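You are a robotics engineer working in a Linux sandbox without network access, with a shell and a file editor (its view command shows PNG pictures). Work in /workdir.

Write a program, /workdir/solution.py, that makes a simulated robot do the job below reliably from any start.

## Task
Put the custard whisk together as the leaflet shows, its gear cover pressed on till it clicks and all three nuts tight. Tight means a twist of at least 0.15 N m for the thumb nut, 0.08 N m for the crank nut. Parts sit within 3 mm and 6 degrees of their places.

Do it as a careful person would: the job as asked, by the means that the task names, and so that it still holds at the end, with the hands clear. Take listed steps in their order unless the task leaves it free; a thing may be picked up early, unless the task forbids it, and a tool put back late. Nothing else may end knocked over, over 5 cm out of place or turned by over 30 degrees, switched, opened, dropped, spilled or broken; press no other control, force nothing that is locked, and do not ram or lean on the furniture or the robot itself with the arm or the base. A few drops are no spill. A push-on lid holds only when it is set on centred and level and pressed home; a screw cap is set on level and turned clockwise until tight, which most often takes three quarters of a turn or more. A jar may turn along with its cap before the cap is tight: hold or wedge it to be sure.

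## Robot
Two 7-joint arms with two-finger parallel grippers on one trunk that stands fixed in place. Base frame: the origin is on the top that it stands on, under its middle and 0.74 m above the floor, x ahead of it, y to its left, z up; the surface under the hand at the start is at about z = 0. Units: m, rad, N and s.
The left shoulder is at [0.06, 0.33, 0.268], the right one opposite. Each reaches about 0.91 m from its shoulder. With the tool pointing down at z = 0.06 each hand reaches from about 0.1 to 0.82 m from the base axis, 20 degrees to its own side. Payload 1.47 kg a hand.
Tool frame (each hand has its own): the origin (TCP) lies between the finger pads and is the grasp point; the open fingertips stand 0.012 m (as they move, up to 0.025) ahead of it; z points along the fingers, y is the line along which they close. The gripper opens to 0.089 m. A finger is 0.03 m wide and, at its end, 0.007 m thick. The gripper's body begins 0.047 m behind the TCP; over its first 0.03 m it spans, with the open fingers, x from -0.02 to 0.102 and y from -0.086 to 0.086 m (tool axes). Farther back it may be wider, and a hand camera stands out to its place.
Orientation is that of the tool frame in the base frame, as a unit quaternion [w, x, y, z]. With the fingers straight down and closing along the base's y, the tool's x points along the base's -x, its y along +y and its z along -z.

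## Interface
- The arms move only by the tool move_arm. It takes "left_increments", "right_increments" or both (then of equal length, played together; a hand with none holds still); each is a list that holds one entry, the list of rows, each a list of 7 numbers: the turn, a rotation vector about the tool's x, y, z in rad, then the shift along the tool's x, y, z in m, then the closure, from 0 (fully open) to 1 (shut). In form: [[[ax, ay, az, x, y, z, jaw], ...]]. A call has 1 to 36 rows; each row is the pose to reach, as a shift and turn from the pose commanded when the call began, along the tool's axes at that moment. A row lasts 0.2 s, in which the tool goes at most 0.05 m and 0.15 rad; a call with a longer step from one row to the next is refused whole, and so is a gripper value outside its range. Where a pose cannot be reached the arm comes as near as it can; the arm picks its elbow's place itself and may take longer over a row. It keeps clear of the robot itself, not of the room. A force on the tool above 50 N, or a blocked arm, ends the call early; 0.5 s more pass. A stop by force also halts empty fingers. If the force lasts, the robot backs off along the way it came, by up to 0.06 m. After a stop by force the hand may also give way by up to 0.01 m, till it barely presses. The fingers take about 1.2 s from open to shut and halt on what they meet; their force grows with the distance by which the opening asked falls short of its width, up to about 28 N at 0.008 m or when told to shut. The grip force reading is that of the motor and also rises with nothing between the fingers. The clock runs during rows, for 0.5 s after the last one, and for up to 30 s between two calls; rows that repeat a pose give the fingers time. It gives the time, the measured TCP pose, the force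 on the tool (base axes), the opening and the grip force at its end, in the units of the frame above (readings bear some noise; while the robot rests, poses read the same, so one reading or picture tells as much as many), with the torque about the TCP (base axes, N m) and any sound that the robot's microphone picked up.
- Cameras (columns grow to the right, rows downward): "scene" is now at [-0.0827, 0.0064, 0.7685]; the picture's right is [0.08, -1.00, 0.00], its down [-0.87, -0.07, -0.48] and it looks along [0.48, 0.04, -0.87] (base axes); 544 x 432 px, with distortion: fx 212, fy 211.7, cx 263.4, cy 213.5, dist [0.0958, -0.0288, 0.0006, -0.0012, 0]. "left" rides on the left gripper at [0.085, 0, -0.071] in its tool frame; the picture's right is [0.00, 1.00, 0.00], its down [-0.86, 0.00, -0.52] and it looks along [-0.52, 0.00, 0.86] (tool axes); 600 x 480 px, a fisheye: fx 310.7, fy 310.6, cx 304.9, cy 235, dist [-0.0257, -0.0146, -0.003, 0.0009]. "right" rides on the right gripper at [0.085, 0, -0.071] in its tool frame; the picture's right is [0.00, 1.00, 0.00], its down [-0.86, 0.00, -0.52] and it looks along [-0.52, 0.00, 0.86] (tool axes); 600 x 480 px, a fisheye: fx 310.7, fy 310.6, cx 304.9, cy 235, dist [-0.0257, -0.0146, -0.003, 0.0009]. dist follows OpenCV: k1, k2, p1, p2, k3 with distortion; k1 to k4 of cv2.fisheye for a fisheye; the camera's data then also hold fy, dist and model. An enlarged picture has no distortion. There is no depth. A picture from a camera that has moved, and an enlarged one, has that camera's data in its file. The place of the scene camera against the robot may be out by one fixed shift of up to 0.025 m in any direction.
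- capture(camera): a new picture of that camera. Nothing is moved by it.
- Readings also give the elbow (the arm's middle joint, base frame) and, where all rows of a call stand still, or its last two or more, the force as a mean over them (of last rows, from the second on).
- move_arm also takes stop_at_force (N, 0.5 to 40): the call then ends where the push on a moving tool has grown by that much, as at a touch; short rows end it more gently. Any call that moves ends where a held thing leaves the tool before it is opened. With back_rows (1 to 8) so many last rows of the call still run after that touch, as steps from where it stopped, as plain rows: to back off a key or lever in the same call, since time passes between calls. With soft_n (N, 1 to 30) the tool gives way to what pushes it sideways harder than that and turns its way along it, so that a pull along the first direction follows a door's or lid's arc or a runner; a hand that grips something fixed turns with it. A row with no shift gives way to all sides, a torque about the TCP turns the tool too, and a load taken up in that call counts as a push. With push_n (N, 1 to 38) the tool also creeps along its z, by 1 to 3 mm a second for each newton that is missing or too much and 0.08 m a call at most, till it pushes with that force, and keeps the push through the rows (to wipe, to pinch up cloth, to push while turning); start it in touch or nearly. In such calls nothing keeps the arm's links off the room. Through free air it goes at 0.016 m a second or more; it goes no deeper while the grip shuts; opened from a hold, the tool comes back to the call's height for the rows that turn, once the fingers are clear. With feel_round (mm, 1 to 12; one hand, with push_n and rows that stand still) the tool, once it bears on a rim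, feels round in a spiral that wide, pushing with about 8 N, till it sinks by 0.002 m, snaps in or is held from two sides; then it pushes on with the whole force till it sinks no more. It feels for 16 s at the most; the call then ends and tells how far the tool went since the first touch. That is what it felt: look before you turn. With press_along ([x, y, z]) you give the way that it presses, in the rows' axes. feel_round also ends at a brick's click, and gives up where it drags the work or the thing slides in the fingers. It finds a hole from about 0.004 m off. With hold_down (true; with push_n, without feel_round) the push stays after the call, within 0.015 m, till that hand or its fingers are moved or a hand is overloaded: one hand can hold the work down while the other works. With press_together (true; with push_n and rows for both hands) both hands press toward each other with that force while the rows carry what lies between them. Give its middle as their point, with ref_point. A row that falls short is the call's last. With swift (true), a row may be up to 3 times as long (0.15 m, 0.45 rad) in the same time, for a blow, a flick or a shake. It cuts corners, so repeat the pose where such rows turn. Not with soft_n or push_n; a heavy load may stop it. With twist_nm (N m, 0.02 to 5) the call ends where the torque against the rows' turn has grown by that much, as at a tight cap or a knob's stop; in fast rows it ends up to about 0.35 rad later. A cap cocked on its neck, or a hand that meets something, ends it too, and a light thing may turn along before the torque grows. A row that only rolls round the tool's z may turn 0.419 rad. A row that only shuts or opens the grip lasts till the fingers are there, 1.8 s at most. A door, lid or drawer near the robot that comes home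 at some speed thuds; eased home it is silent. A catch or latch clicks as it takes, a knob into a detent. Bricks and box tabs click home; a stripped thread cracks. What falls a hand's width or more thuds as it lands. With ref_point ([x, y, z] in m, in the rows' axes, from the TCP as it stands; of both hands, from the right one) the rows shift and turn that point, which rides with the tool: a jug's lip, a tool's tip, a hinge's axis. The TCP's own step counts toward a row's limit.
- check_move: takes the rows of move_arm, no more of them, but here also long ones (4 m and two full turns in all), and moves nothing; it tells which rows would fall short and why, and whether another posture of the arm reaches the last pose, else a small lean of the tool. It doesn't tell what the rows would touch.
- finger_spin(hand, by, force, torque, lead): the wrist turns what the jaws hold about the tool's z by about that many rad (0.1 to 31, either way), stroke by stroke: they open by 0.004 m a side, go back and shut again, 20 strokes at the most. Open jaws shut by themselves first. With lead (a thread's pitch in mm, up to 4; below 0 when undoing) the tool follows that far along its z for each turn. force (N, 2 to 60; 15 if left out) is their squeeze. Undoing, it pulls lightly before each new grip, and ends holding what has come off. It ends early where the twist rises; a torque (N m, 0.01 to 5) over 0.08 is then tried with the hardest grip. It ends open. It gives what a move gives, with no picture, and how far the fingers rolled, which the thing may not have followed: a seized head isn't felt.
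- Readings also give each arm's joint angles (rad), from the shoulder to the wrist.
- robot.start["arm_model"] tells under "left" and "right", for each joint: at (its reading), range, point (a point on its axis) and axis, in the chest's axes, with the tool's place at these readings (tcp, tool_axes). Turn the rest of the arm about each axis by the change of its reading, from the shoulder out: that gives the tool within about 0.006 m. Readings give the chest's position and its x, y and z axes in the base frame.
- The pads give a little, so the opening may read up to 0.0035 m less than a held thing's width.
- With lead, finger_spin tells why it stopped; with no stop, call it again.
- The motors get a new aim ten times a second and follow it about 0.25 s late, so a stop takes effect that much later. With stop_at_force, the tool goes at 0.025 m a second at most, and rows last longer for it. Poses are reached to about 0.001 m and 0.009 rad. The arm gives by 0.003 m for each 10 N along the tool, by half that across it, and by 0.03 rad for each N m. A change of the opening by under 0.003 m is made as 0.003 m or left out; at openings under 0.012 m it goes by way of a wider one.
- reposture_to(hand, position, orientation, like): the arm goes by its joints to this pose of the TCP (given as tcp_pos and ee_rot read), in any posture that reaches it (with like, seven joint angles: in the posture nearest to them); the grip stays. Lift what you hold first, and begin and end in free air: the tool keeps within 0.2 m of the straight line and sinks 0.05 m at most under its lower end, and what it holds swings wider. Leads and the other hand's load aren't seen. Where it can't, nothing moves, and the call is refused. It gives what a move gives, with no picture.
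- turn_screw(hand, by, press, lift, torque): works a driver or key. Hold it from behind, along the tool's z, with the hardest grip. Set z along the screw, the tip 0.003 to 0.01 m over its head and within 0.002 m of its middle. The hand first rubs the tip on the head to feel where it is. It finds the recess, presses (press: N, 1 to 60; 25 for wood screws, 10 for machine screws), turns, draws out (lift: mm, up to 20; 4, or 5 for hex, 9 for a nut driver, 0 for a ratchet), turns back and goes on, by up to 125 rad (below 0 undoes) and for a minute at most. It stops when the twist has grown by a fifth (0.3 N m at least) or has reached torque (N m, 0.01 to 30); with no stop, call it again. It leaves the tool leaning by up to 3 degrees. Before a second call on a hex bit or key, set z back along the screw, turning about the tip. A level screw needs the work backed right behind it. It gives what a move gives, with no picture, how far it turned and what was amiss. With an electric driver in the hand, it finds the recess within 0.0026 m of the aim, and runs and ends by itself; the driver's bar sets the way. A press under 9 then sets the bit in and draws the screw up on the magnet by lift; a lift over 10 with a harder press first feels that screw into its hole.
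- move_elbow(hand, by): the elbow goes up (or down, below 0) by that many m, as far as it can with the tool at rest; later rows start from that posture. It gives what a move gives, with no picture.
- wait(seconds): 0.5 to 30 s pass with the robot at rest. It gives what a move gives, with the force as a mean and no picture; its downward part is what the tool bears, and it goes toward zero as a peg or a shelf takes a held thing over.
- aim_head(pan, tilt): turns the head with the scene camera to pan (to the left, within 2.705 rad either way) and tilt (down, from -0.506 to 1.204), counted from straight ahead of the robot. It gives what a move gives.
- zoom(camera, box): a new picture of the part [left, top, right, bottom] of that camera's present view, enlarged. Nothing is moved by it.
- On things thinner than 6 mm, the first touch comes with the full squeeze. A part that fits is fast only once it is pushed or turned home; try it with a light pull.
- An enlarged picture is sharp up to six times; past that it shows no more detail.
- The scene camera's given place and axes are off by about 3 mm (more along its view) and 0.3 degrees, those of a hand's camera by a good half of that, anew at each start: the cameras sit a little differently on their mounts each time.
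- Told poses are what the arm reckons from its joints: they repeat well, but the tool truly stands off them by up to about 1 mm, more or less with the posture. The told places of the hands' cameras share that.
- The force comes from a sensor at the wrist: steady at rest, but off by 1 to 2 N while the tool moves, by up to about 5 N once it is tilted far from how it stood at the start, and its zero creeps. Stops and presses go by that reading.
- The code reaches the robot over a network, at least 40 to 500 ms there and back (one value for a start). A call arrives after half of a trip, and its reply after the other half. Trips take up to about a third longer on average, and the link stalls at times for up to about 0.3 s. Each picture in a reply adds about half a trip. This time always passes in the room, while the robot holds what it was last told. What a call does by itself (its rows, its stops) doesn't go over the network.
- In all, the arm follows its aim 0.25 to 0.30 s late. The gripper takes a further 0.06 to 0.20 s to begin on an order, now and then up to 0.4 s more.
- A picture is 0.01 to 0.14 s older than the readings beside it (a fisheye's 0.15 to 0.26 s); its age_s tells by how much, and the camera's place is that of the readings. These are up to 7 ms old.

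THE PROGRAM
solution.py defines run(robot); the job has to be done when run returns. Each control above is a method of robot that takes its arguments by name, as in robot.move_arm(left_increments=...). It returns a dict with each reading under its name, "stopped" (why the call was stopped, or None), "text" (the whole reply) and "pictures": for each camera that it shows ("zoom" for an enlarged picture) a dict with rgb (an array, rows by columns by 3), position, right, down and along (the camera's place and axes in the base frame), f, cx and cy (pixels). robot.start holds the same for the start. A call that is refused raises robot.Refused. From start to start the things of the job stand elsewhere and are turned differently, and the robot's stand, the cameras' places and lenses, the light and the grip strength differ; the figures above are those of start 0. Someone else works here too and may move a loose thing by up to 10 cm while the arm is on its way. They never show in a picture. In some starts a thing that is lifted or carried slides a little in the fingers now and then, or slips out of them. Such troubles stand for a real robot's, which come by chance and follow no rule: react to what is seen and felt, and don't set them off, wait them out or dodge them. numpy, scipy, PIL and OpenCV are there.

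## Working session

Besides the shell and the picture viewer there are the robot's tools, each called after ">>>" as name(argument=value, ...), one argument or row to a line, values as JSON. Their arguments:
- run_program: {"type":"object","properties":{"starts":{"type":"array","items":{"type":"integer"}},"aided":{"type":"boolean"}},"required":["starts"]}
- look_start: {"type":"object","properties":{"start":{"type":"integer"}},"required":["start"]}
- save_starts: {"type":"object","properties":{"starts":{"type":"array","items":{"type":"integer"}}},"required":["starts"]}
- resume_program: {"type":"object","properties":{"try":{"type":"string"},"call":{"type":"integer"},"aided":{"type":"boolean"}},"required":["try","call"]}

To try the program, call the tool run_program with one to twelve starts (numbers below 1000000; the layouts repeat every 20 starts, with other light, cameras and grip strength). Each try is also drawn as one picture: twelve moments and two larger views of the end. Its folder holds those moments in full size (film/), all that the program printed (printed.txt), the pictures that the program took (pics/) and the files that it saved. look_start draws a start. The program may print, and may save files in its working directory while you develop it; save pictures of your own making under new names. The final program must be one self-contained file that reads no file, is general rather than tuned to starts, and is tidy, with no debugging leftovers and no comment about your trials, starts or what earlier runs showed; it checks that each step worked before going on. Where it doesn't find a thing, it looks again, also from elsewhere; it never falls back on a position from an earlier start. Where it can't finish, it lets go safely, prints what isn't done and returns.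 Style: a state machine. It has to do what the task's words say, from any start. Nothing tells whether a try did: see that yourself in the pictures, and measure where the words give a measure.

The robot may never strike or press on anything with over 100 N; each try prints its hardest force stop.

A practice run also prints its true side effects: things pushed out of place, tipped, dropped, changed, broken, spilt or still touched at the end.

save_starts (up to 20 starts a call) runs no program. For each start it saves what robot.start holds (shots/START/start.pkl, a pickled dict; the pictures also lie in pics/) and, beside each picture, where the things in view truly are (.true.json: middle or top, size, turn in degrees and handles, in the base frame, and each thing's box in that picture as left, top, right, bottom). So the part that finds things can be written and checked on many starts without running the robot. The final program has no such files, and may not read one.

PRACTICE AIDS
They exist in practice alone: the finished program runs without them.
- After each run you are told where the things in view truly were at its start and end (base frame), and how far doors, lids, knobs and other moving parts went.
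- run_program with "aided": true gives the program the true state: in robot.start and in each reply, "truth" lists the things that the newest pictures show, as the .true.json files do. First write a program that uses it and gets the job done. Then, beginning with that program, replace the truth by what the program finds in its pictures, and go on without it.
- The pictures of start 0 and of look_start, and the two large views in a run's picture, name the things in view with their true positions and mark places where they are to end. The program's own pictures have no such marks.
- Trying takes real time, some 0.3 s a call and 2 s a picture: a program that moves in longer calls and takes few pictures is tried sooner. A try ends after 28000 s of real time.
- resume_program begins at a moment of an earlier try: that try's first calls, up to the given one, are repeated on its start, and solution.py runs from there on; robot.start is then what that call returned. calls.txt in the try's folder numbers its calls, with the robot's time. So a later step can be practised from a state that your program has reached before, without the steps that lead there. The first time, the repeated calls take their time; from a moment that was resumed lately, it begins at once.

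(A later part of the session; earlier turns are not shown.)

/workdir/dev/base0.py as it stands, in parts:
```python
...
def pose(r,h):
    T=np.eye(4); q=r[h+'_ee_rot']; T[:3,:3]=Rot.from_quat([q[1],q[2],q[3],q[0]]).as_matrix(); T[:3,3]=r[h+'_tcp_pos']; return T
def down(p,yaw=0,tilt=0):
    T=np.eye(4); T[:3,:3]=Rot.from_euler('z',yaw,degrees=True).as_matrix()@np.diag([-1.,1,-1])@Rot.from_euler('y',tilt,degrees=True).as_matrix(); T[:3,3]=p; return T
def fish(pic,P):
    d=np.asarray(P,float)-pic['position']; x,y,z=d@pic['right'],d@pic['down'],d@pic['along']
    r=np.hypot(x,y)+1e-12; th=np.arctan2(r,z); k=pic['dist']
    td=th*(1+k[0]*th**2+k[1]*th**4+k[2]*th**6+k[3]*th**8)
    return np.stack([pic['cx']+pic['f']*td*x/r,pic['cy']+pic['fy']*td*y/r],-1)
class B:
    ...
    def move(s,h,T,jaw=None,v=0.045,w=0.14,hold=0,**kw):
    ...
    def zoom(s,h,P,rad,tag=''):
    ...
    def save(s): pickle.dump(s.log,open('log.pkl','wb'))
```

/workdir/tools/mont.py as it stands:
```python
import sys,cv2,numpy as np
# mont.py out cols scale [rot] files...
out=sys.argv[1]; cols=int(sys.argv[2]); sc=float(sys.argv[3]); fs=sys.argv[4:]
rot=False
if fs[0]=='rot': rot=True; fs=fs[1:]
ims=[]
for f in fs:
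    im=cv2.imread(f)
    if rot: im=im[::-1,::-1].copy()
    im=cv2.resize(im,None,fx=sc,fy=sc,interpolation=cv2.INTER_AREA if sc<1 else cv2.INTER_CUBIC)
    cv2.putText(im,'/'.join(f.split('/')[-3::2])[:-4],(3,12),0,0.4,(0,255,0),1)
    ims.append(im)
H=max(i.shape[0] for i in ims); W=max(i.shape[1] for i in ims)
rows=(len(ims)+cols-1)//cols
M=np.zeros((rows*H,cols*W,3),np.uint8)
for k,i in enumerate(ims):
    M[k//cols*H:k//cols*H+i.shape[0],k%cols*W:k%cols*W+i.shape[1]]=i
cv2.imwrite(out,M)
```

View /workdir/v/a.png

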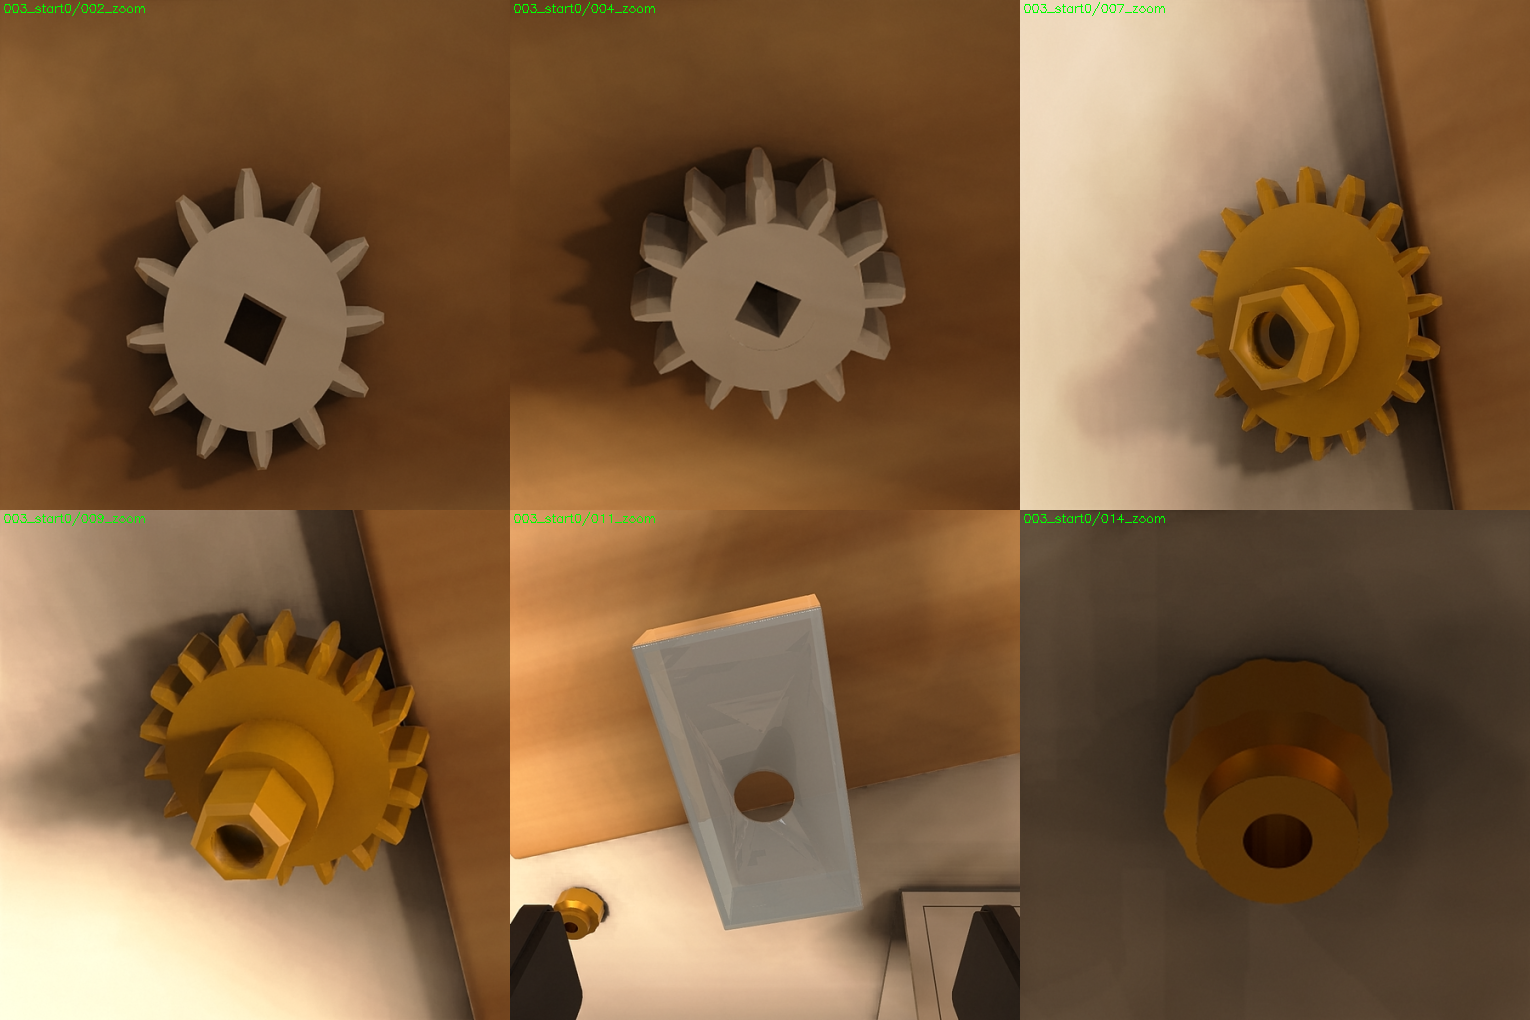

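View /workdir/v/b.png

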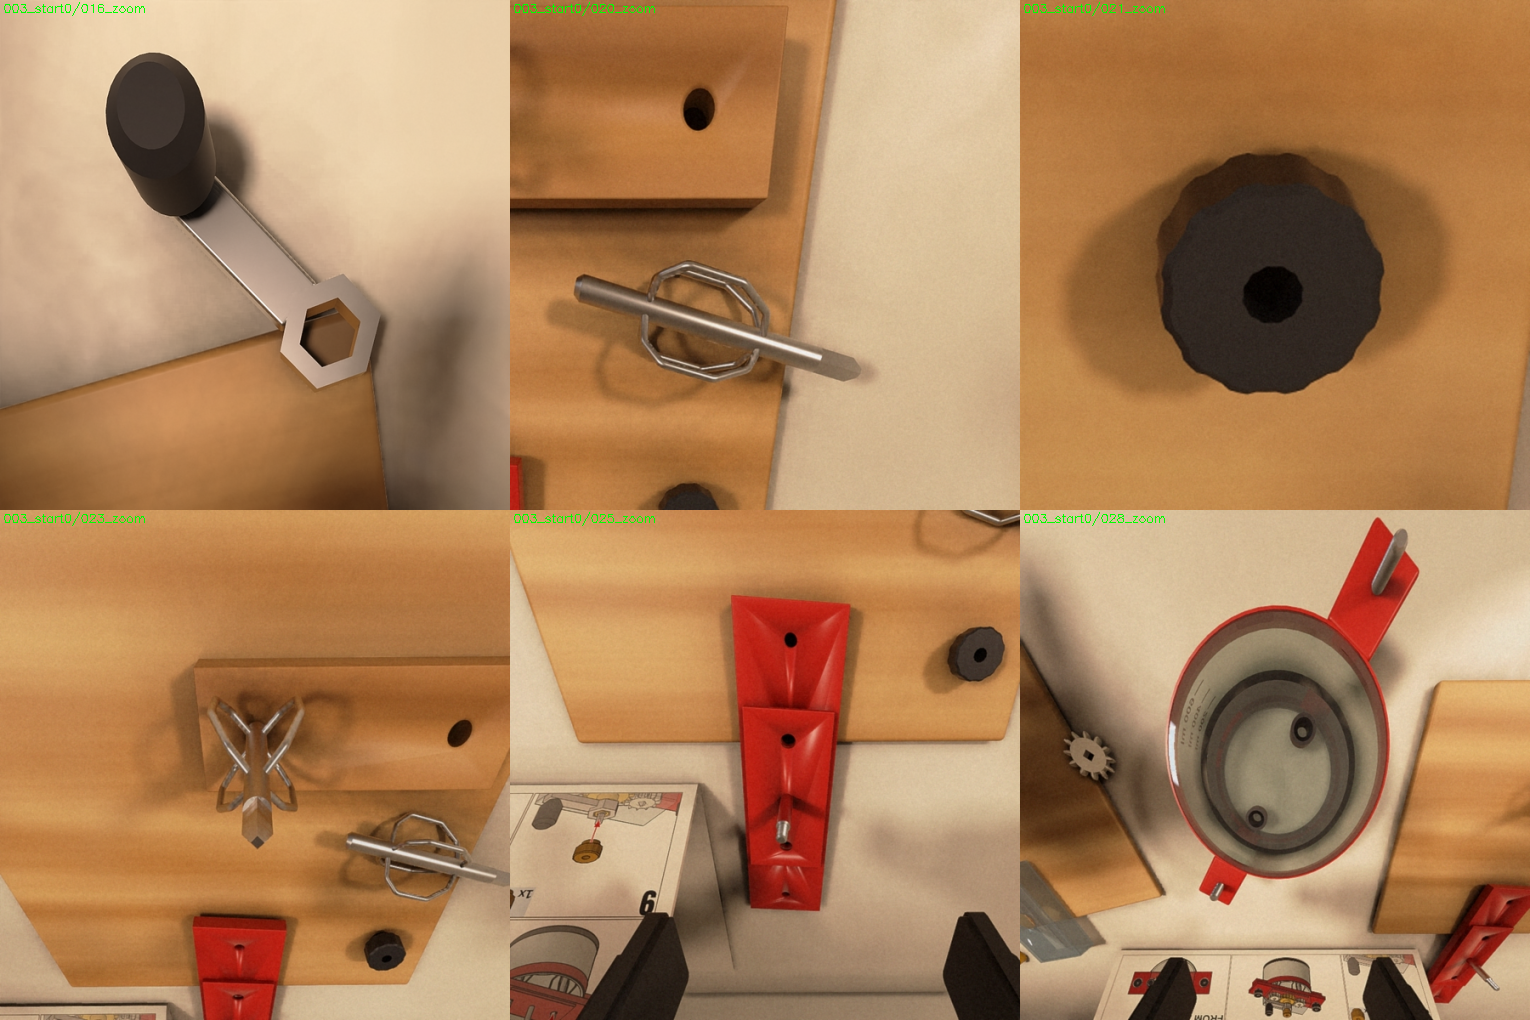

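```bash
cd /workdir; python3 tools/mont.py v/a.png 3 0.9 shots/5/pics/000_scene.png shots/11/pics/000_scene.png shots/12/pics/000_scene.png shots/5/pics/000_left.png shots/11/pics/000_right.png shots/9/pics/000_left.png; grep -o '{"name": "\(clamp\|hand\|strainer\)[^}]*}' shots/5/pics/*.true.json shots/11/pics/*.true.json; python3 -c "import numba" ; python3 -c "import torch"; python3 -c "import matplotlib"; pip list 2>/dev/null
```

```text
shots/5/pics/000_left.true.json:{"name": "clamp nut", "centre": [0.487, -0.05, 0.68], "size": [0.032, 0.032, 0.019], "yaw": 90.0, "tilt": 0, "foot_top_z": [0.67, 0.689]}
shots/5/pics/000_left.true.json:{"name": "clamp nut", "centre": [0.487, 0.015, 0.68], "size": [0.032, 0.032, 0.019], "yaw": 90.0, "tilt": 0, "foot_top_z": [0.67, 0.689]}
shots/5/pics/000_left.true.json:{"name": "hand wheel", "centre": [0.5, -0.185, 0.676], "size": [0.057, 0.057, 0.012], "yaw": 90.0, "tilt": 0, "foot_top_z": [0.67, 0.682]}
shots/5/pics/000_right.true.json:{"name": "clamp nut", "centre": [0.487, -0.05, 0.68], "size": [0.032, 0.032, 0.019], "yaw": 90.0, "tilt": 0, "foot_top_z": [0.67, 0.689]}
shots/5/pics/000_right.true.json:{"name": "clamp nut", "centre": [0.487, 0.015, 0.68], "size": [0.032, 0.032, 0.019], "yaw": 90.0, "tilt": 0, "foot_top_z": [0.67, 0.689]}
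shots/5/pics/000_right.true.json:{"name": "hand wheel", "centre": [0.5, -0.185, 0.676], "size": [0.057, 0.057, 0.012], "yaw": 90.0, "tilt": 0, "foot_top_z": [0.67, 0.682]}
shots/5/pics/000_scene.true.json:{"name": "clamp nut", "centre": [0.487, -0.05, 0.68], "size": [0.032, 0.032, 0.019], "yaw": 90.0, "tilt": 0, "foot_top_z": [0.67, 0.689], "box": [445, 30, 471, 56]}
shots/5/pics/000_scene.true.json:{"name": "clamp nut", "centre": [0.487, 0.015, 0.68], "size": [0.032, 0.032, 0.019], "yaw": 90.0, "tilt": 0, "foot_top_z": [0.67, 0.689], "box": [401, 10, 428, 36]}
shots/5/pics/000_scene.true.json:{"name": "hand wheel", "centre": [0.5, -0.185, 0.676], "size": [0.057, 0.057, 0.012], "yaw": 90.0, "tilt": 0, "foot_top_z": [0.67, 0.682], "box": [530, 60, 548, 100]}
shots/11/pics/000_left.true.json:{"name": "strainer disc", "centre": [0.51, 0.215, 0.68], "size": [0.076, 0.076, 0.02], "yaw": 90.0, "tilt": 0, "foot_top_z": [0.67, 0.69]}
shots/11/pics/000_right.true.json:{"name": "strainer disc", "centre": [0.51, 0.215, 0.68], "size": [0.076, 0.076, 0.02], "yaw": 90.0, "tilt": 0, "foot_top_z": [0.67, 0.69]}
shots/11/pics/000_scene.true.json:{"name": "strainer disc", "centre": [0.51, 0.215, 0.68], "size": [0.076, 0.076, 0.02], "yaw": 90.0, "tilt": 0, "foot_top_z": [0.67, 0.69], "box": [115, 12, 147, 22]}Traceback (most recent call last):
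  File "<string>", line 1, in <module>
    import numba
ModuleNotFoundError: No module named 'numba'
Traceback (most recent call last):
  File "<string>", line 1, in <module>
    import torch
ModuleNotFoundError: No module named 'torch'
Traceback (most recent call last):
  File "<string>", line 1, in <module>
    import matplotlib
ModuleNotFoundError: No module named 'matplotlib'
```

View /workdir/v/a.png

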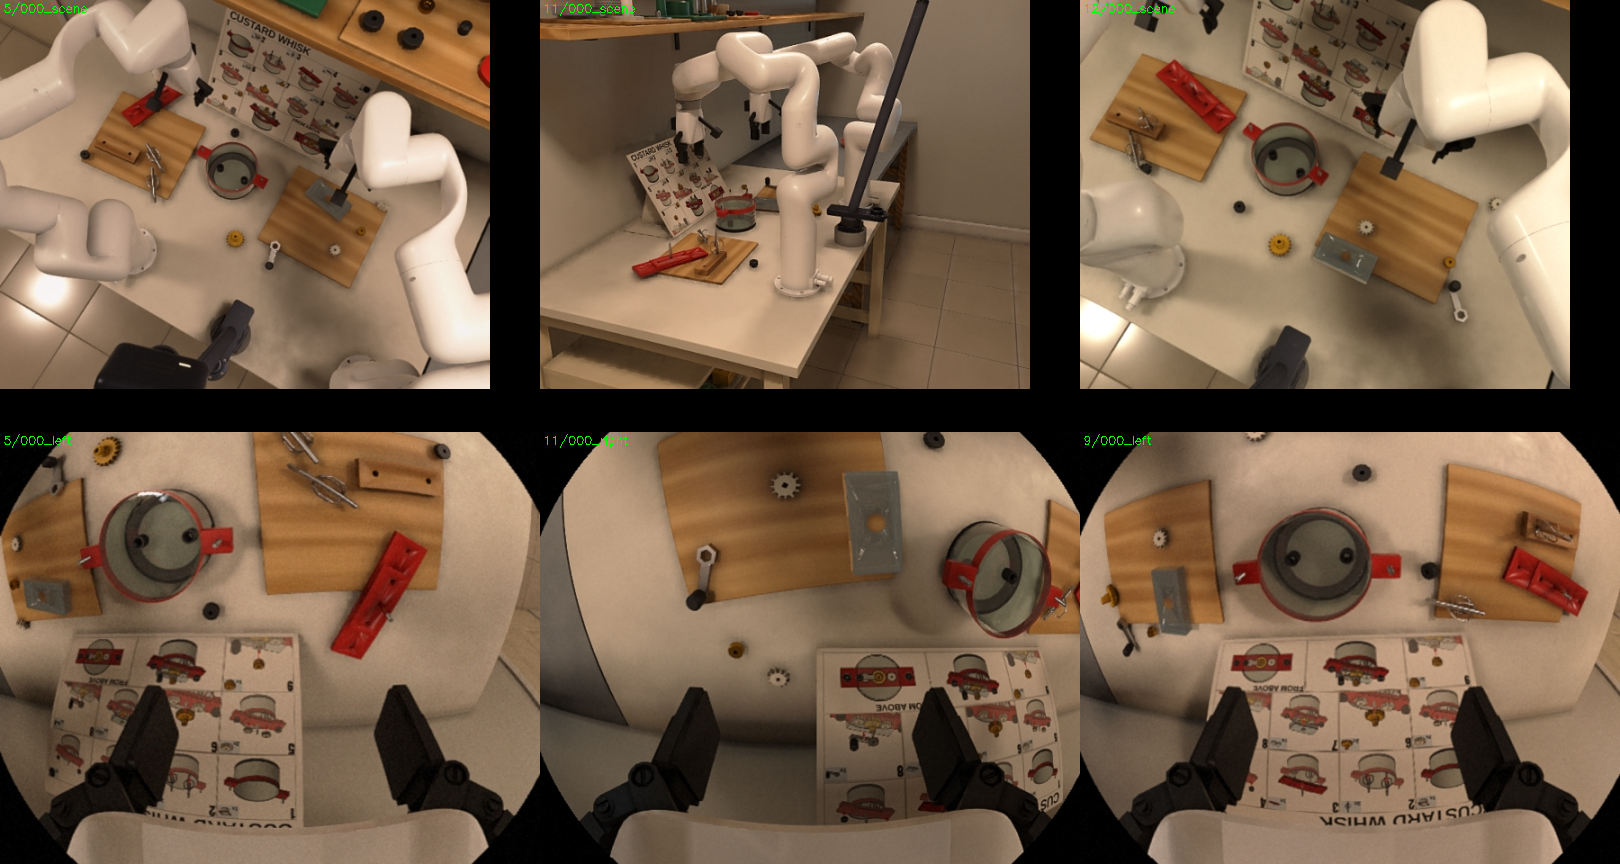

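```bash
cd /workdir; cat >> dev/base0.py <<'EOF'
def viewpose(P,yaw,tilt,dist,ang):
    T=down([0,0,0],yaw,tilt); a=np.radians(ang)
    loc=np.array([0.085,0,-0.071])+dist*np.array([-np.sin(a),0,np.cos(a)])
    T[:3,3]=np.array(P)-T[:3,:3]@loc
    return T
class B2(B):
    yaw={'left':0,'right':0}
    def goto(s,h,T,yaw,zs=0.2):
        C=s.cmd[h].copy(); 
        if abs(yaw-s.yaw[h])>1 or np.linalg.norm(C[:2,3]-T[:2,3])>0.12:
            p=C[:3,3].copy(); p[2]=max(p[2],zs); s.move(h,down(p,s.yaw[h]))
            q=T[:3,3].copy(); q[2]=max(q[2],zs)
            if abs(yaw-s.yaw[h])>150: s.move(h,down((p+q)/2,(yaw+s.yaw[h])/2))
            s.move(h,down(q,yaw))
        s.yaw[h]=yaw
        return s.move(h,T,hold=1)
    def view(s,h,P,rad,tag,yaw,tilt,dist,ang):
        T=viewpose(P,yaw,tilt,dist,ang)
        s.goto(h,T,yaw)
        return s.zoom(h,P,rad,tag)
    def zbox(s,h,box,tag):
        z=s.r.zoom(camera=h,box=box)['pictures']['zoom']; s.log.append((tag,h,pose(s.last,h),dict(z),s.last[h+'_opening'])); return z
EOF
cat dev/base0.py > solution.py; cat >> solution.py <<'EOF'
def run(robot):
    b=B2(robot)
    for h in ('left','right'):
        b.zbox(h,[110,270,230,410],'fingerA'); b.zbox(h,[385,270,505,410],'fingerB'); b.zbox(h,[110,230,500,420],'fingers')
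    b.move('left',down([0.33,0.4,0.26]))
    h='right'
    def series(h,P,rad,tag,d,yaws,side=-32):
        for y in yaws:
            b.view(h,P,rad,tag,y,0,d,5)
            b.view(h,P,rad,tag,y,0,d+0.02,36)
            b.view(h,P,rad,tag,y,side,d+0.04,25)
    series(h,[0.271,-0.207,0.016],0.022,'sg',0.16,[-180,-90])
    series(h,[0.286,-0.401,0.023],0.032,'lg',0.17,[-90,-180])
    series(h,[0.40,-0.224,0.023],0.07,'cover',0.19,[-180,-80])
    series(h,[0.48,-0.315,0.008],0.017,'cnut',0.15,[0])
    series(h,[0.138,-0.163,0.027],0.045,'crank',0.18,[-180],side=-25)
    b.goto(h,down([0.3,-0.35,0.25],-90),-90)
    h='left'
    series(h,[0.39,0.425,0.019],0.018,'tnut',0.2,[-90])
    series(h,[0.323,0.432,0.025],0.055,'blie',0.22,[-180])
    series(h,[0.268,0.34,0.061],0.055,'bstand',0.19,[-180,-90],side=-40)
    series(h,[0.472,0.322,0.02],0.105,'bridge',0.24,[-90,0])
    series(h,[0.262,0.065,0.06],0.105,'jar',0.24,[-120,-210])
    b.save()
EOF
```

```text
(no output)
```

>>> run_program(
  starts=[0],
)

```text
start 0: the program ran to its end; ended at 193 s after 150 calls; force stops 1, the hardest at 50 N; side effects: none; picture: runs/004_start0/film.png
truly, at the start (base frame, m): whisk jar middle [0.262, 0.065, 0.053], turned -32.0 degrees; whisk bridge middle [0.472, 0.322, 0.039], turned -4.0 degrees; beater middle [0.323, 0.432, 0.025], turned -105.0 degrees; small gear middle [0.245, -0.097, 0.012], turned 98.0 degrees; beater middle [0.268, 0.34, 0.061], turned 90.0 degrees; small gear middle [0.271, -0.207, 0.016], turned 109.0 degrees; large gear middle [0.286, -0.401, 0.023], turned -80.0 degrees; crank middle [0.138, -0.163, 0.027], turned -131.0 degrees; thumb nut middle [0.199, 0.488, 0.009], turned -151.0 degrees; thumb nut middle [0.39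, 0.425, 0.019], turned 30.0 degrees; gear cover middle [0.4, -0.224, 0.023], turned 12.0 degrees; crank nut middle [0.48, -0.315, 0.008], turned 86.0 degrees; beater board middle [0.318, 0.325, 0.014], turned -90.0 degrees; whisk leaflet middle [0.563, 0.05, 0.133], turned -90.0 degrees; gear board middle [0.298, -0.234, 0.005], turned -76.0 degrees
truly, at the end (base frame, m): whisk jar middle [0.157, 0.105, 0.053], turned -52.0 degrees; whisk bridge middle [0.472, 0.322, 0.039], turned -4.0 degrees; beater middle [0.323, 0.432, 0.025], turned -105.0 degrees; small gear middle [0.245, -0.097, 0.012], turned 98.0 degrees; beater middle [0.268, 0.34, 0.061], turned 90.0 degrees; small gear middle [0.271, -0.207, 0.016], turned 109.0 degrees; large gear middle [0.286, -0.401, 0.023], turned -80.0 degrees; crank middle [0.138, -0.163, 0.027], turned -131.0 degrees; thumb nut middle [0.199, 0.488, 0.009], turned -151.0 degrees; thumb nut middle [0.39, 0.425, 0.019], turned 30.0 degrees; gear cover middle [0.4, -0.224, 0.023], turned 12.0 degrees; crank nut middle [0.48, -0.315, 0.008], turned 86.0 degrees; whisk leaflet middle [0.603, 0.027, 0.133], turned -90.0 degrees; gear board middle [0.298, -0.234, 0.005], turned -76.0 degrees; beater board middle [0.318, 0.325, 0.014], turned -90.0 degrees
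(600, 600, 3)
move left 1 dt 1.38 t 174.6 err [ 268.24   70.4  -136.79] [ 25.5  -39.04 150.38] F [-20.5, 8.2, 13.2] op 0.0867 q [3.012, -1.381, -1.602, 1.389, -1.337, 2.164, -1.236] None []
move left 3 dt 1.43 t 175.7 err [ 159.29  -67.04 -132.  ] [ 29.13 -41.02 152.12] F [-0.3, -0.2, 0.0] op 0.0888 q [3.058, -1.422, -1.621, 1.424, -1.274, 2.157, -1.08] None []
move left 2 dt 1.27 t 176.9 err [ 159.49  -66.94 -130.84] [ 29.45 -40.91 152.36] F [0.2, -0.1, 0.1] op 0.0888 q [3.058, -1.422, -1.621, 1.421, -1.272, 2.159, -1.08] None []
zoom jar [295, 0, 600, 168] 0.88 times; it has an f, cx and cy of its own dt 2.39 (600, 600, 3)
move left 5 dt 1.13 t 178.3 err [ 129.84 -116.66 -129.83] [ 58.02  -8.04 159.88] F [0.3, 0.1, -0.3] op 0.0888 q [3.063, -1.421, -1.625, 1.426, -1.276, 2.161, -1.072] None []
zoom jar [297, 0, 600, 171] 0.89 times; it has an f, cx and cy of its own dt 2.18 (600, 600, 3)
move left 4 dt 1.80 t 180.3 err [ 130.34 -120.46 -125.5 ] [ 56.41  -7.65 159.2 ] F [-2.8, -1.0, 4.7] op 0.0888 q [2.904, -1.573, -1.501, 1.306, -1.033, 2.068, -1.066] None []
move left 12 dt 2.95 t 182.0 err [ 274.4   -29.24 -157.39] [ -30.94   26.09 -118.24] F [-7.3, 1.5, 4.1] op 0.0888 q [2.84, -1.59, -1.463, 1.354, -1.131, 2.032, -1.471] stopped in row 5 (left hand): the force on the tool passed its limit at 50 N (the readings are from after the stop); the commanded pose is now the measured one []
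move left 17 dt 3.46 t 186.2 err [5.5  1.96 7.21] [ 0.44  1.66 -0.74] F [0.3, 0.1, 0.1] op 0.0888 q [2.155, -1.141, -0.829, 2.536, -0.705, 1.581, 1.187] None []
zoom jar [141, 0, 474, 225] 1.16 times; it has an f, cx and cy of its own dt 2.06 (600, 600, 3)
move left 1 dt 1.05 t 187.5 err [5.8  1.86 7.41] [ 0.36  1.8  -0.74] F [0.2, 0.1, 0.2] op 0.0888 q [2.157, -1.141, -0.831, 2.536, -0.705, 1.581, 1.187] None []
move left 3 dt 1.50 t 189.0 err [4.96 1.01 3.6 ] [ 0.47  1.77 -0.74] F [0.2, 0.2, 0.2] op 0.0888 q [2.398, -0.972, -1.23, 2.234, -0.871, 1.45, 1.012] None []
move left 2 dt 1.17 t 190.2 err [4.66 1.21 3.26] [ 0.36  1.8  -0.74] F [0.1, -0.1, 0.3] op 0.0888 q [2.396, -0.974, -1.23, 2.238, -0.874, 1.447, 1.014] None []
zoom jar [153, 133, 462, 380] 1.59 times; it has an f, cx and cy of its own dt 2.54 (600, 600, 3)
move left 5 dt 1.95 t 192.4 err [4.64 0.86 1.67] [ 0.6   1.93 -0.41] F [-0.2, 0.1, 0.0] op 0.0888 q [3.004, -1.021, -1.716, 1.464, -0.588, 1.932, 0.798] None []
zoom jar [163, 80, 452, 311] 1.70 times; it has an f, cx and cy of its own dt 2.11 (600, 600, 3)
```

```bash
cd /workdir; R=$(ls -d runs/* | tail -1); echo $R; grep -v "None \[\]" $R/printed.txt | grep -v ^zoom | head -20; cat > tools/showlog.py <<'EOF'
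import sys,pickle,cv2,numpy as np
L=pickle.load(open(sys.argv[1],'rb')); out=sys.argv[2]; cols=int(sys.argv[3]); sc=float(sys.argv[4]); tags=sys.argv[5:]
ims=[]
for i,l in enumerate(L):
    if l[0] in tags or str(i) in tags:
        im=cv2.resize(l[3]['rgb'][:,:,::-1].copy(),None,fx=sc,fy=sc,interpolation=cv2.INTER_AREA if sc<1 else cv2.INTER_CUBIC); cv2.putText(im,f'{i} {l[0]}',(3,14),0,0.5,(0,255,0),1); ims.append(im)
H=max(i.shape[0] for i in ims); W=max(i.shape[1] for i in ims)
M=np.zeros(((len(ims)+cols-1)//cols*H,cols*W,3),np.uint8)
for k,i in enumerate(ims): M[k//cols*H:k//cols*H+i.shape[0],k%cols*W:k%cols*W+i.shape[1]]=i
cv2.imwrite(out,M)
EOF
python3 tools/showlog.py $R/log.pkl v/a.png 6 0.45 sg lg cover cnut crank;  python3 tools/showlog.py $R/log.pkl v/b.png 6 0.45 tnut blie bstand bridge jar
```

```text
runs/004_start0
move left 12 dt 2.95 t 182.0 err [ 274.4   -29.24 -157.39] [ -30.94   26.09 -118.24] F [-7.3, 1.5, 4.1] op 0.0888 q [2.84, -1.59, -1.463, 1.354, -1.131, 2.032, -1.471] stopped in row 5 (left hand): the force on the tool passed its limit at 50 N (the readings are from after the stop); the commanded pose is now the measured one []
```

View /workdir/v/a.png

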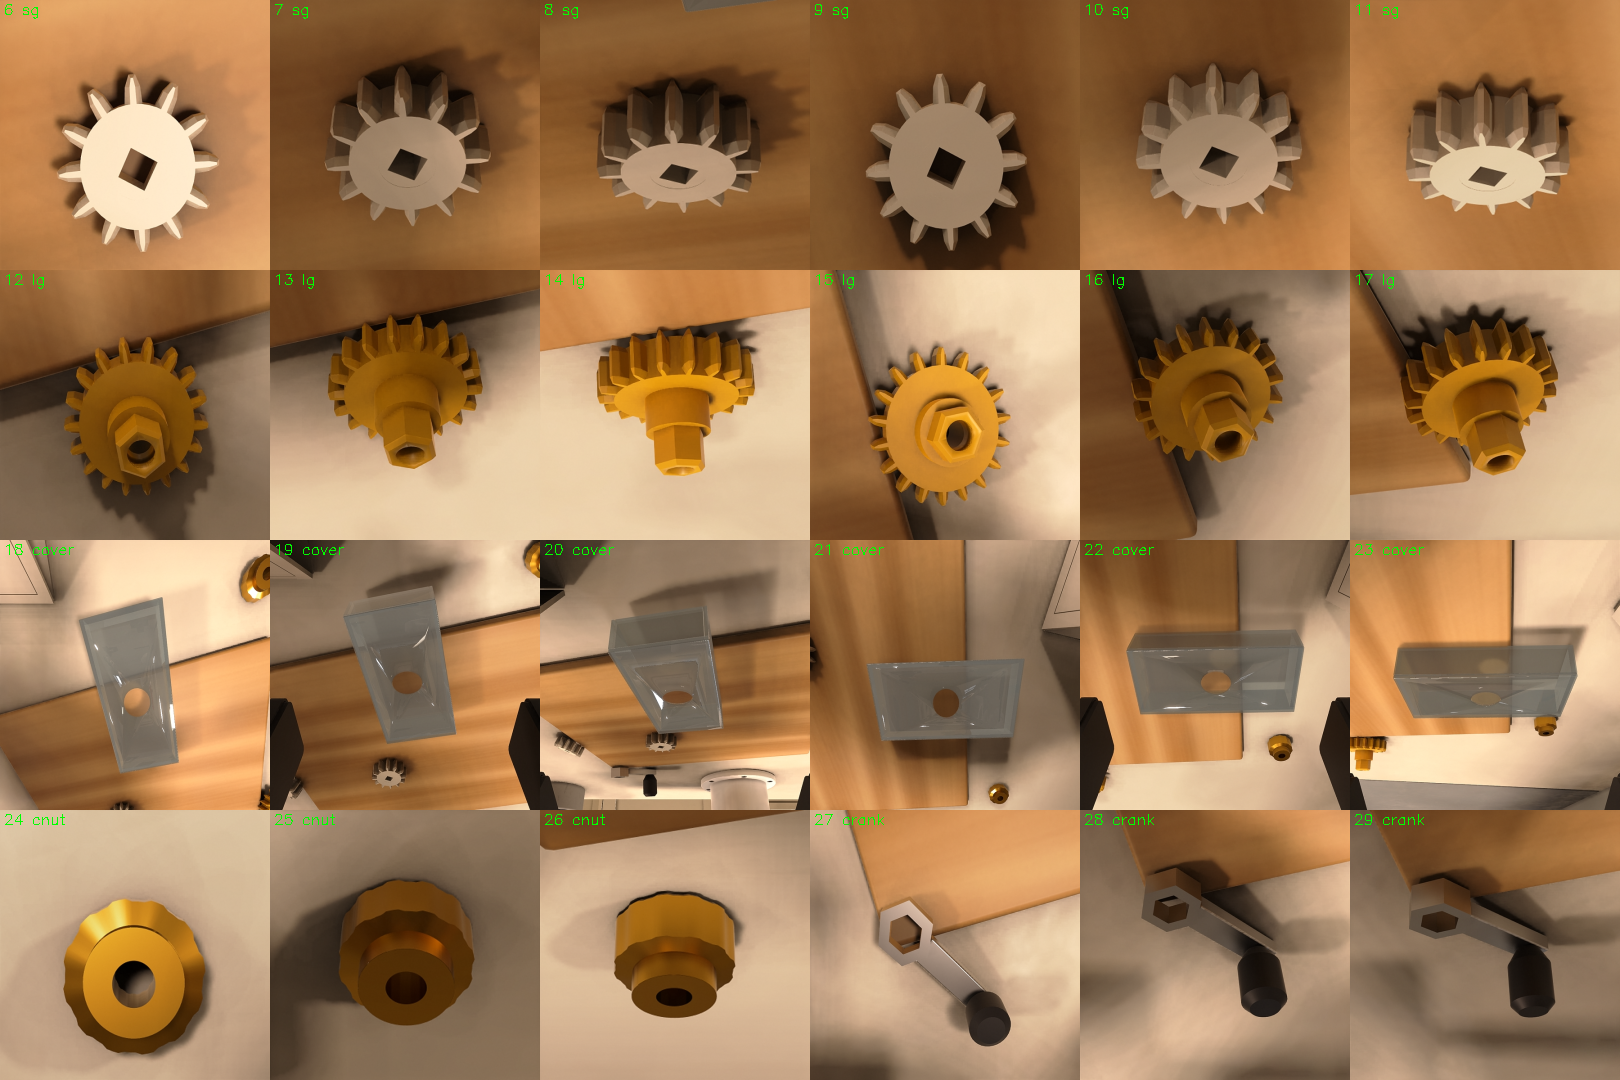

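View /workdir/v/b.png

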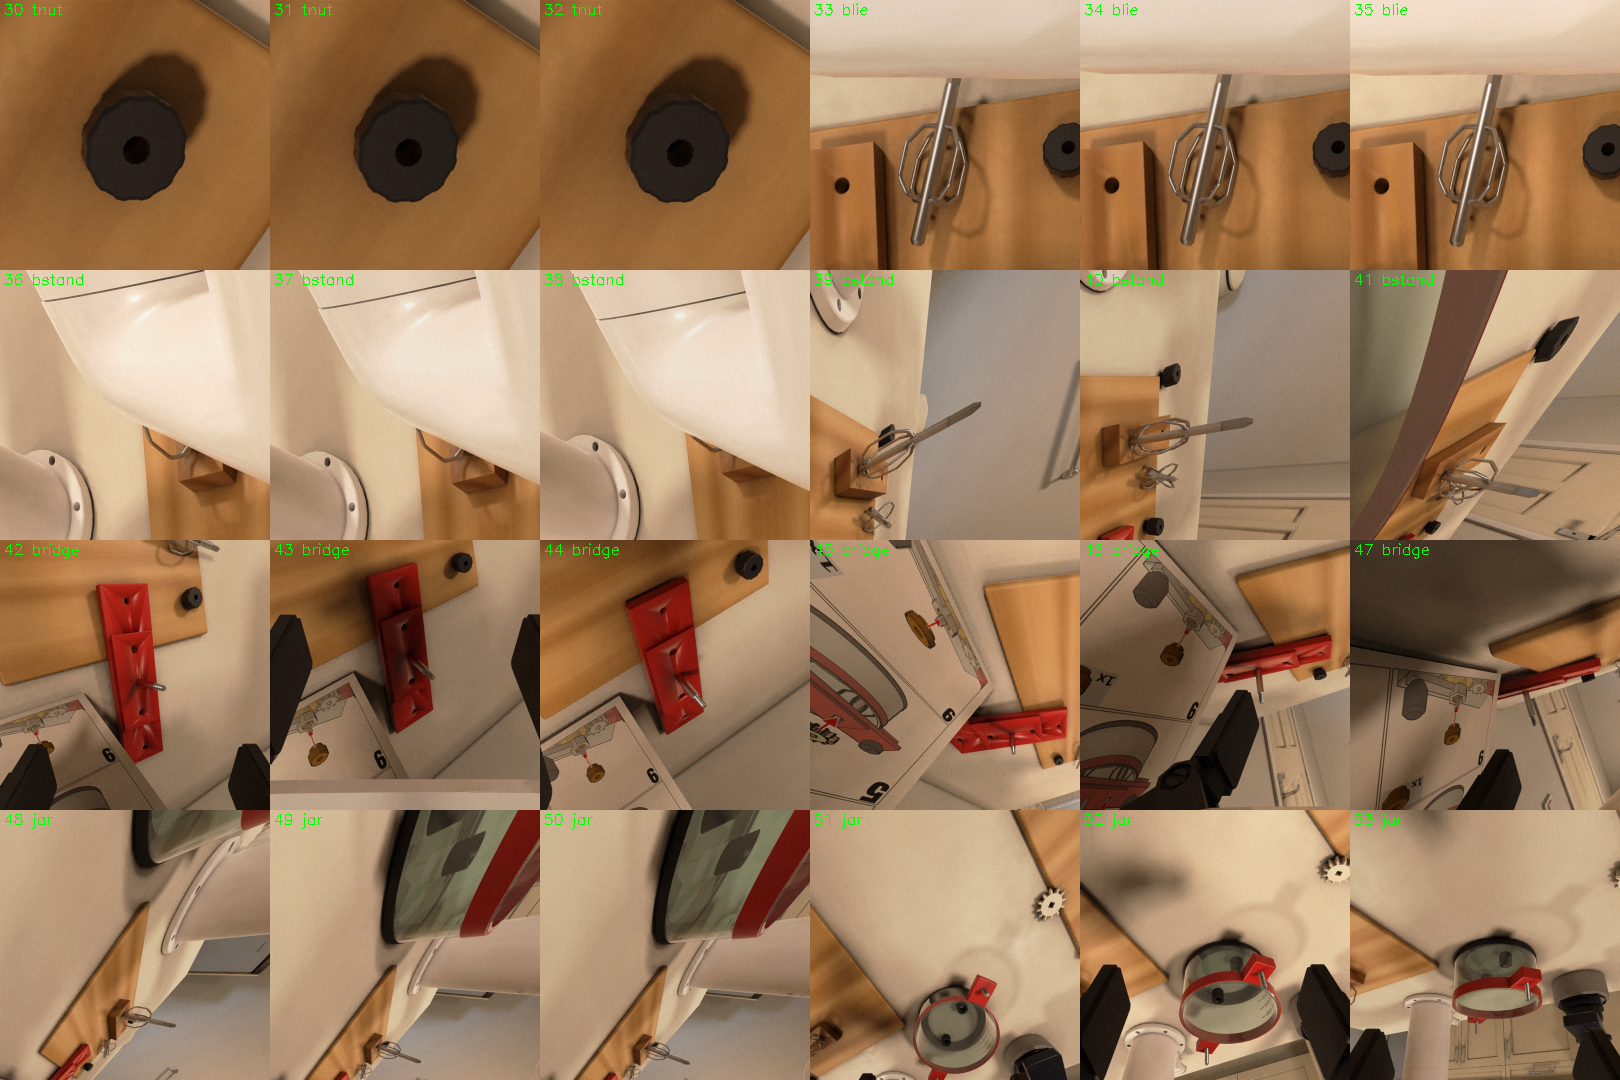

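```bash
cd /workdir; grep "move left" runs/004_start0/printed.txt | head -14 | cut -c1-220; grep "move right" runs/004_start0/printed.txt | cut -c1-200 | awk 'NR%4==0'
```

```text
move left 5 dt 2.66 t 4.8 err [ 0.9 -0.5  0.4] [-0.11  0.    0.23] F [0.1, 0.4, -0.5] op 0.0888 q [0.539, -0.864, -0.586, 2.519, -0.438, 1.414, -2.934] None []
move left 1 dt 1.59 t 107.7 err [0.6 0.2 0.1] [-0.11  0.    0.23] F [0.2, 0.1, 0.1] op 0.0888 q [0.538, -0.866, -0.586, 2.519, -0.438, 1.414, -2.934] None []
move left 12 dt 3.28 t 110.4 err [-19.2   13.07  19.7 ] [ 0.16  0.16 28.92] F [0.4, 0.0, 0.1] op 0.0888 q [1.957, -2.018, -0.682, 2.374, -1.225, 2.496, -3.061] None []
move left 3 dt 1.03 t 111.4 err [-19.4   12.37  70.46] [ 0.16  0.16 29.07] F [-0.1, -0.2, 0.2] op 0.0888 q [1.953, -2.023, -0.688, 2.379, -1.229, 2.494, -3.06] None []
move left 4 dt 0.96 t 112.8 err [-22.3  -96.11  90.82] [ 0.16  0.   29.49] F [0.1, -0.1, 0.2] op 0.0888 q [1.939, -2.028, -0.686, 2.388, -1.225, 2.498, -3.058] None []
move left 5 dt 1.13 t 114.1 err [ -23.1  -143.47   83.45] [31.45  8.23 28.71] F [0.3, -0.1, 0.4] op 0.0888 q [1.939, -2.025, -0.684, 2.388, -1.22, 2.496, -3.054] None []
move left 4 dt 1.66 t 116.1 err [  -5.6  -173.27   73.8 ] [31.23  8.47 28.99] F [0.3, -0.2, -0.2] op 0.0888 q [2.225, -1.477, -0.942, 1.988, -1.014, 2.637, -2.857] None []
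move left 12 dt 2.20 t 118.1 err [  95.03 -140.5    56.  ] [34.07 -7.22 80.93] F [0.4, -0.1, 0.2] op 0.0888 q [2.464, -1.686, -0.871, 2.026, -0.881, 2.74, -3.061] None []
move left 2 dt 0.99 t 119.0 err [  95.03 -140.2    82.44] [34.09 -7.22 81.1 ] F [0.1, 0.1, 0.1] op 0.0888 q [2.463, -1.688, -0.871, 2.028, -0.881, 2.74, -3.06] None []
move left 1 dt 1.10 t 120.4 err [  98.43 -146.1    67.  ] [34.09 -7.22 81.1 ] F [-0.1, 0.1, -0.2] op 0.0888 q [2.487, -1.649, -0.866, 1.984, -0.873, 2.738, -3.065] None []
move left 3 dt 1.53 t 121.4 err [ -23.47 -146.2    67.3 ] [34.09 -7.22 81.1 ] F [-0.1, 0.0, -0.2] op 0.0888 q [2.487, -1.649, -0.866, 1.984, -0.871, 2.738, -3.065] None []
move left 3 dt 1.01 t 122.4 err [ -28.27 -139.1   104.44] [34.09 -7.22 81.1 ] F [0.2, 0.0, -0.1] op 0.0888 q [2.456, -1.695, -0.874, 2.04, -0.885, 2.738, -3.061] None []
move left 5 dt 1.18 t 123.7 err [ -80.15 -137.2   102.06] [ 55.33 -31.79  70.47] F [0.2, -0.1, 0.1] op 0.0888 q [2.447, -1.702, -0.862, 2.04, -0.885, 2.735, -3.065] None []
move left 4 dt 1.09 t 125.1 err [ -80.05 -137.3    53.5 ] [33.2  -6.59 81.49] F [0.1, 0.0, -0.2] op 0.0888 q [2.447, -1.702, -0.862, 2.04, -0.885, 2.735, -3.065] None []
move right 4 dt 2.17 t 14.1 err [-0.14 -0.7  -0.19] [-0.11 -0.    0.34] F [0.0, 0.0, 0.1] op 0.0888 q [0.358, -1.089, 0.503, 3.126, 0.497, 1.103, 0.363] None []
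move right 12 dt 2.95 t 23.3 err [-0.2  -0.14 -0.5 ] [ 0.16 -0.16  0.16] F [-0.1, -0.2, -0.2] op 0.0888 q [0.29, -0.958, -0.044, 2.847, -0.035, 1.248, -1.299] None []
move right 4 dt 2.05 t 31.0 err [-0.7  -0.03 -0.1 ] [ 0.24 -0.24  0.16] F [-0.1, 0.0, 0.1] op 0.0888 q [0.51, -0.681, 0.183, 2.704, 0.127, 1.108, -0.979] None []
move right 5 dt 1.81 t 39.0 err [ 0.2  -0.21 -0.31] [-0.1   0.06 -0.1 ] F [-0.1, -0.3, 0.2] op 0.0888 q [0.302, -0.553, 0.145, 2.906, -0.492, 1.084, -0.852] None []
move right 4 dt 1.79 t 47.4 err [ 0.32  0.3  -0.41] [0.11 0.11 0.11] F [-0.1, 0.0, 0.1] op 0.0888 q [-0.19, -0.543, -0.094, 2.918, -0.07, 0.766, -0.223] None []
move right 3 dt 1.89 t 55.2 err [ 0.04 -0.7   0.02] [-0.   -0.    0.11] F [-0.1, -0.1, 0.0] op 0.0888 q [0.047, -0.534, 0.333, 2.775, 0.215, 0.888, 0.199] None []
move right 13 dt 3.34 t 66.3 err [0.12 0.2  0.5 ] [-0.01  0.16  0.23] F [0.1, -0.1, 0.0] op 0.0888 q [0.026, -0.361, 0.079, 2.482, 0.031, 1.021, -1.665] None []
move right 4 dt 1.83 t 74.5 err [-0.25 -0.12  0.1 ] [-0.15 -0.18  0.3 ] F [0.0, -0.2, 0.0] op 0.0888 q [0.202, -0.298, 0.305, 2.416, 0.099, 1.012, -1.307] None []
move right 5 dt 1.95 t 85.1 err [0.04 0.7  0.49] [-0.22 -0.05 -0.06] F [0.6, 0.1, 0.2] op 0.0888 q [1.176, -0.951, -1.396, 2.845, -1.836, 0.737, -1.895] None []
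move right 3 dt 1.37 t 95.5 err [-0.19  0.    0.38] [-0.11  0.11 -0.11] F [-0.1, -0.3, 0.2] op 0.0888 q [1.011, -1.356, 0.559, 3.084, 0.553, 1.407, 1.042] None []
move right 12 dt 3.61 t 104.8 err [ 0.   0.  -0.5] [ 0.32 -0.    0.  ] F [-0.2, 0.0, -0.1] op 0.0888 q [0.696, -1.037, -0.55, 2.628, -0.464, 1.485, -1.136] None []
```

```bash
cd /workdir; cat > tools/rect.py <<'EOF'
import pickle,cv2,numpy as np
from scipy.spatial.transform import Rotation as Rot
def proj(p,P):
    d=P-p['position']; z=d@p['along']
    return np.stack([p['cx']+p['f']*(d@p['right'])/z,p['cy']+p['f']*(d@p['down'])/z],-1)
def ray(p,u,v):
    d=p['along']+p['right']*(u-p['cx'])/p['f']+p['down']*(v-p['cy'])/p['f']; return d/np.linalg.norm(d)
def tri(obs):
    A=np.zeros((3,3)); b=np.zeros(3)
    for p,u,v in obs:
        d=ray(p,u,v); M=np.eye(3)-np.outer(d,d); A+=M; b+=M@p['position']
    return np.linalg.solve(A,b)
def rect(p,O,ex,ey,half,N=700,grid=5,gam=0.7):
    hx,hy=(half,half) if np.isscalar(half) else half
    s=2*hx/N; M=int(2*hy/s)
    u,v=np.meshgrid((np.arange(N)-N/2)*s,(M/2-np.arange(M))*s)
    P=np.asarray(O)+1e-3*(u[...,None]*np.asarray(ex)+v[...,None]*np.asarray(ey))
    q=proj(p,P).astype(np.float32)
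    im=cv2.remap(p['rgb'][:,:,::-1].copy(),q[...,0],q[...,1],cv2.INTER_CUBIC)
    im=(255*(im/255.)**gam).astype(np.uint8)
    ov=im.copy()
    for k in range(-200,201,grid):
        x=int(round(N/2+k/s)); y=int(round(M/2-k/s))
        if 0<=x<N: cv2.line(ov,(x,0),(x,M),(255,255,0),1); cv2.putText(im,str(k),(x+2,M-4),0,0.38,(0,255,0),1); cv2.putText(ov,str(k),(x+2,M-4),0,0.38,(0,255,0),1)
        if 0<=y<M: cv2.line(ov,(0,y),(N,y),(255,255,0),1); cv2.putText(im,str(k),(2,y-2),0,0.38,(0,255,0),1); cv2.putText(ov,str(k),(2,y-2),0,0.38,(0,255,0),1)
    return cv2.addWeighted(im,0.7,ov,0.3,0)
def side(p,O,ax,half,**k):
    ax=np.asarray(ax,float); d=np.asarray(O)-p['position']; ex=np.cross(d,ax); ex/=np.linalg.norm(ex)
    return rect(p,O,ex,ax,half,**k)
def grid(ims,cols):
    H=max(i.shape[0] for i in ims); W=max(i.shape[1] for i in ims)
    M=np.zeros(((len(ims)+cols-1)//cols*H,cols*W,3),np.uint8)
    for k,i in enumerate(ims): M[k//cols*H:k//cols*H+i.shape[0],k%cols*W:k%cols*W+i.shape[1]]=i
    return M
EOF
cat > /tmp/a.py <<'EOF'
import sys; sys.path.insert(0,'/workdir/tools')
from rect import *
L=pickle.load(open('/workdir/runs/004_start0/log.pkl','rb')); P=[l[3] for l in L]
X,Y,Z=np.eye(3)
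ims=[rect(P[9],[0.271,-0.207,0.022],X,Y,20,520),side(P[11],[0.271,-0.207,0.016],Z,20,N=520),rect(P[15],[0.286,-0.401,0.017],X,Y,28,520),side(P[14],[0.286,-0.401,0.023],Z,28,N=520),rect(P[24],[0.48,-0.315,0.016],X,Y,15,520),side(P[26],[0.48,-0.315,0.008],Z,15,N=520)]
cv2.imwrite('/workdir/v/a.png',grid(ims,3))
EOF
python3 /tmp/a.py; python3 tools/showlog.py runs/004_start0/log.pkl v/b.png 3 0.8 3 4 5
```

```text
(no output)
```

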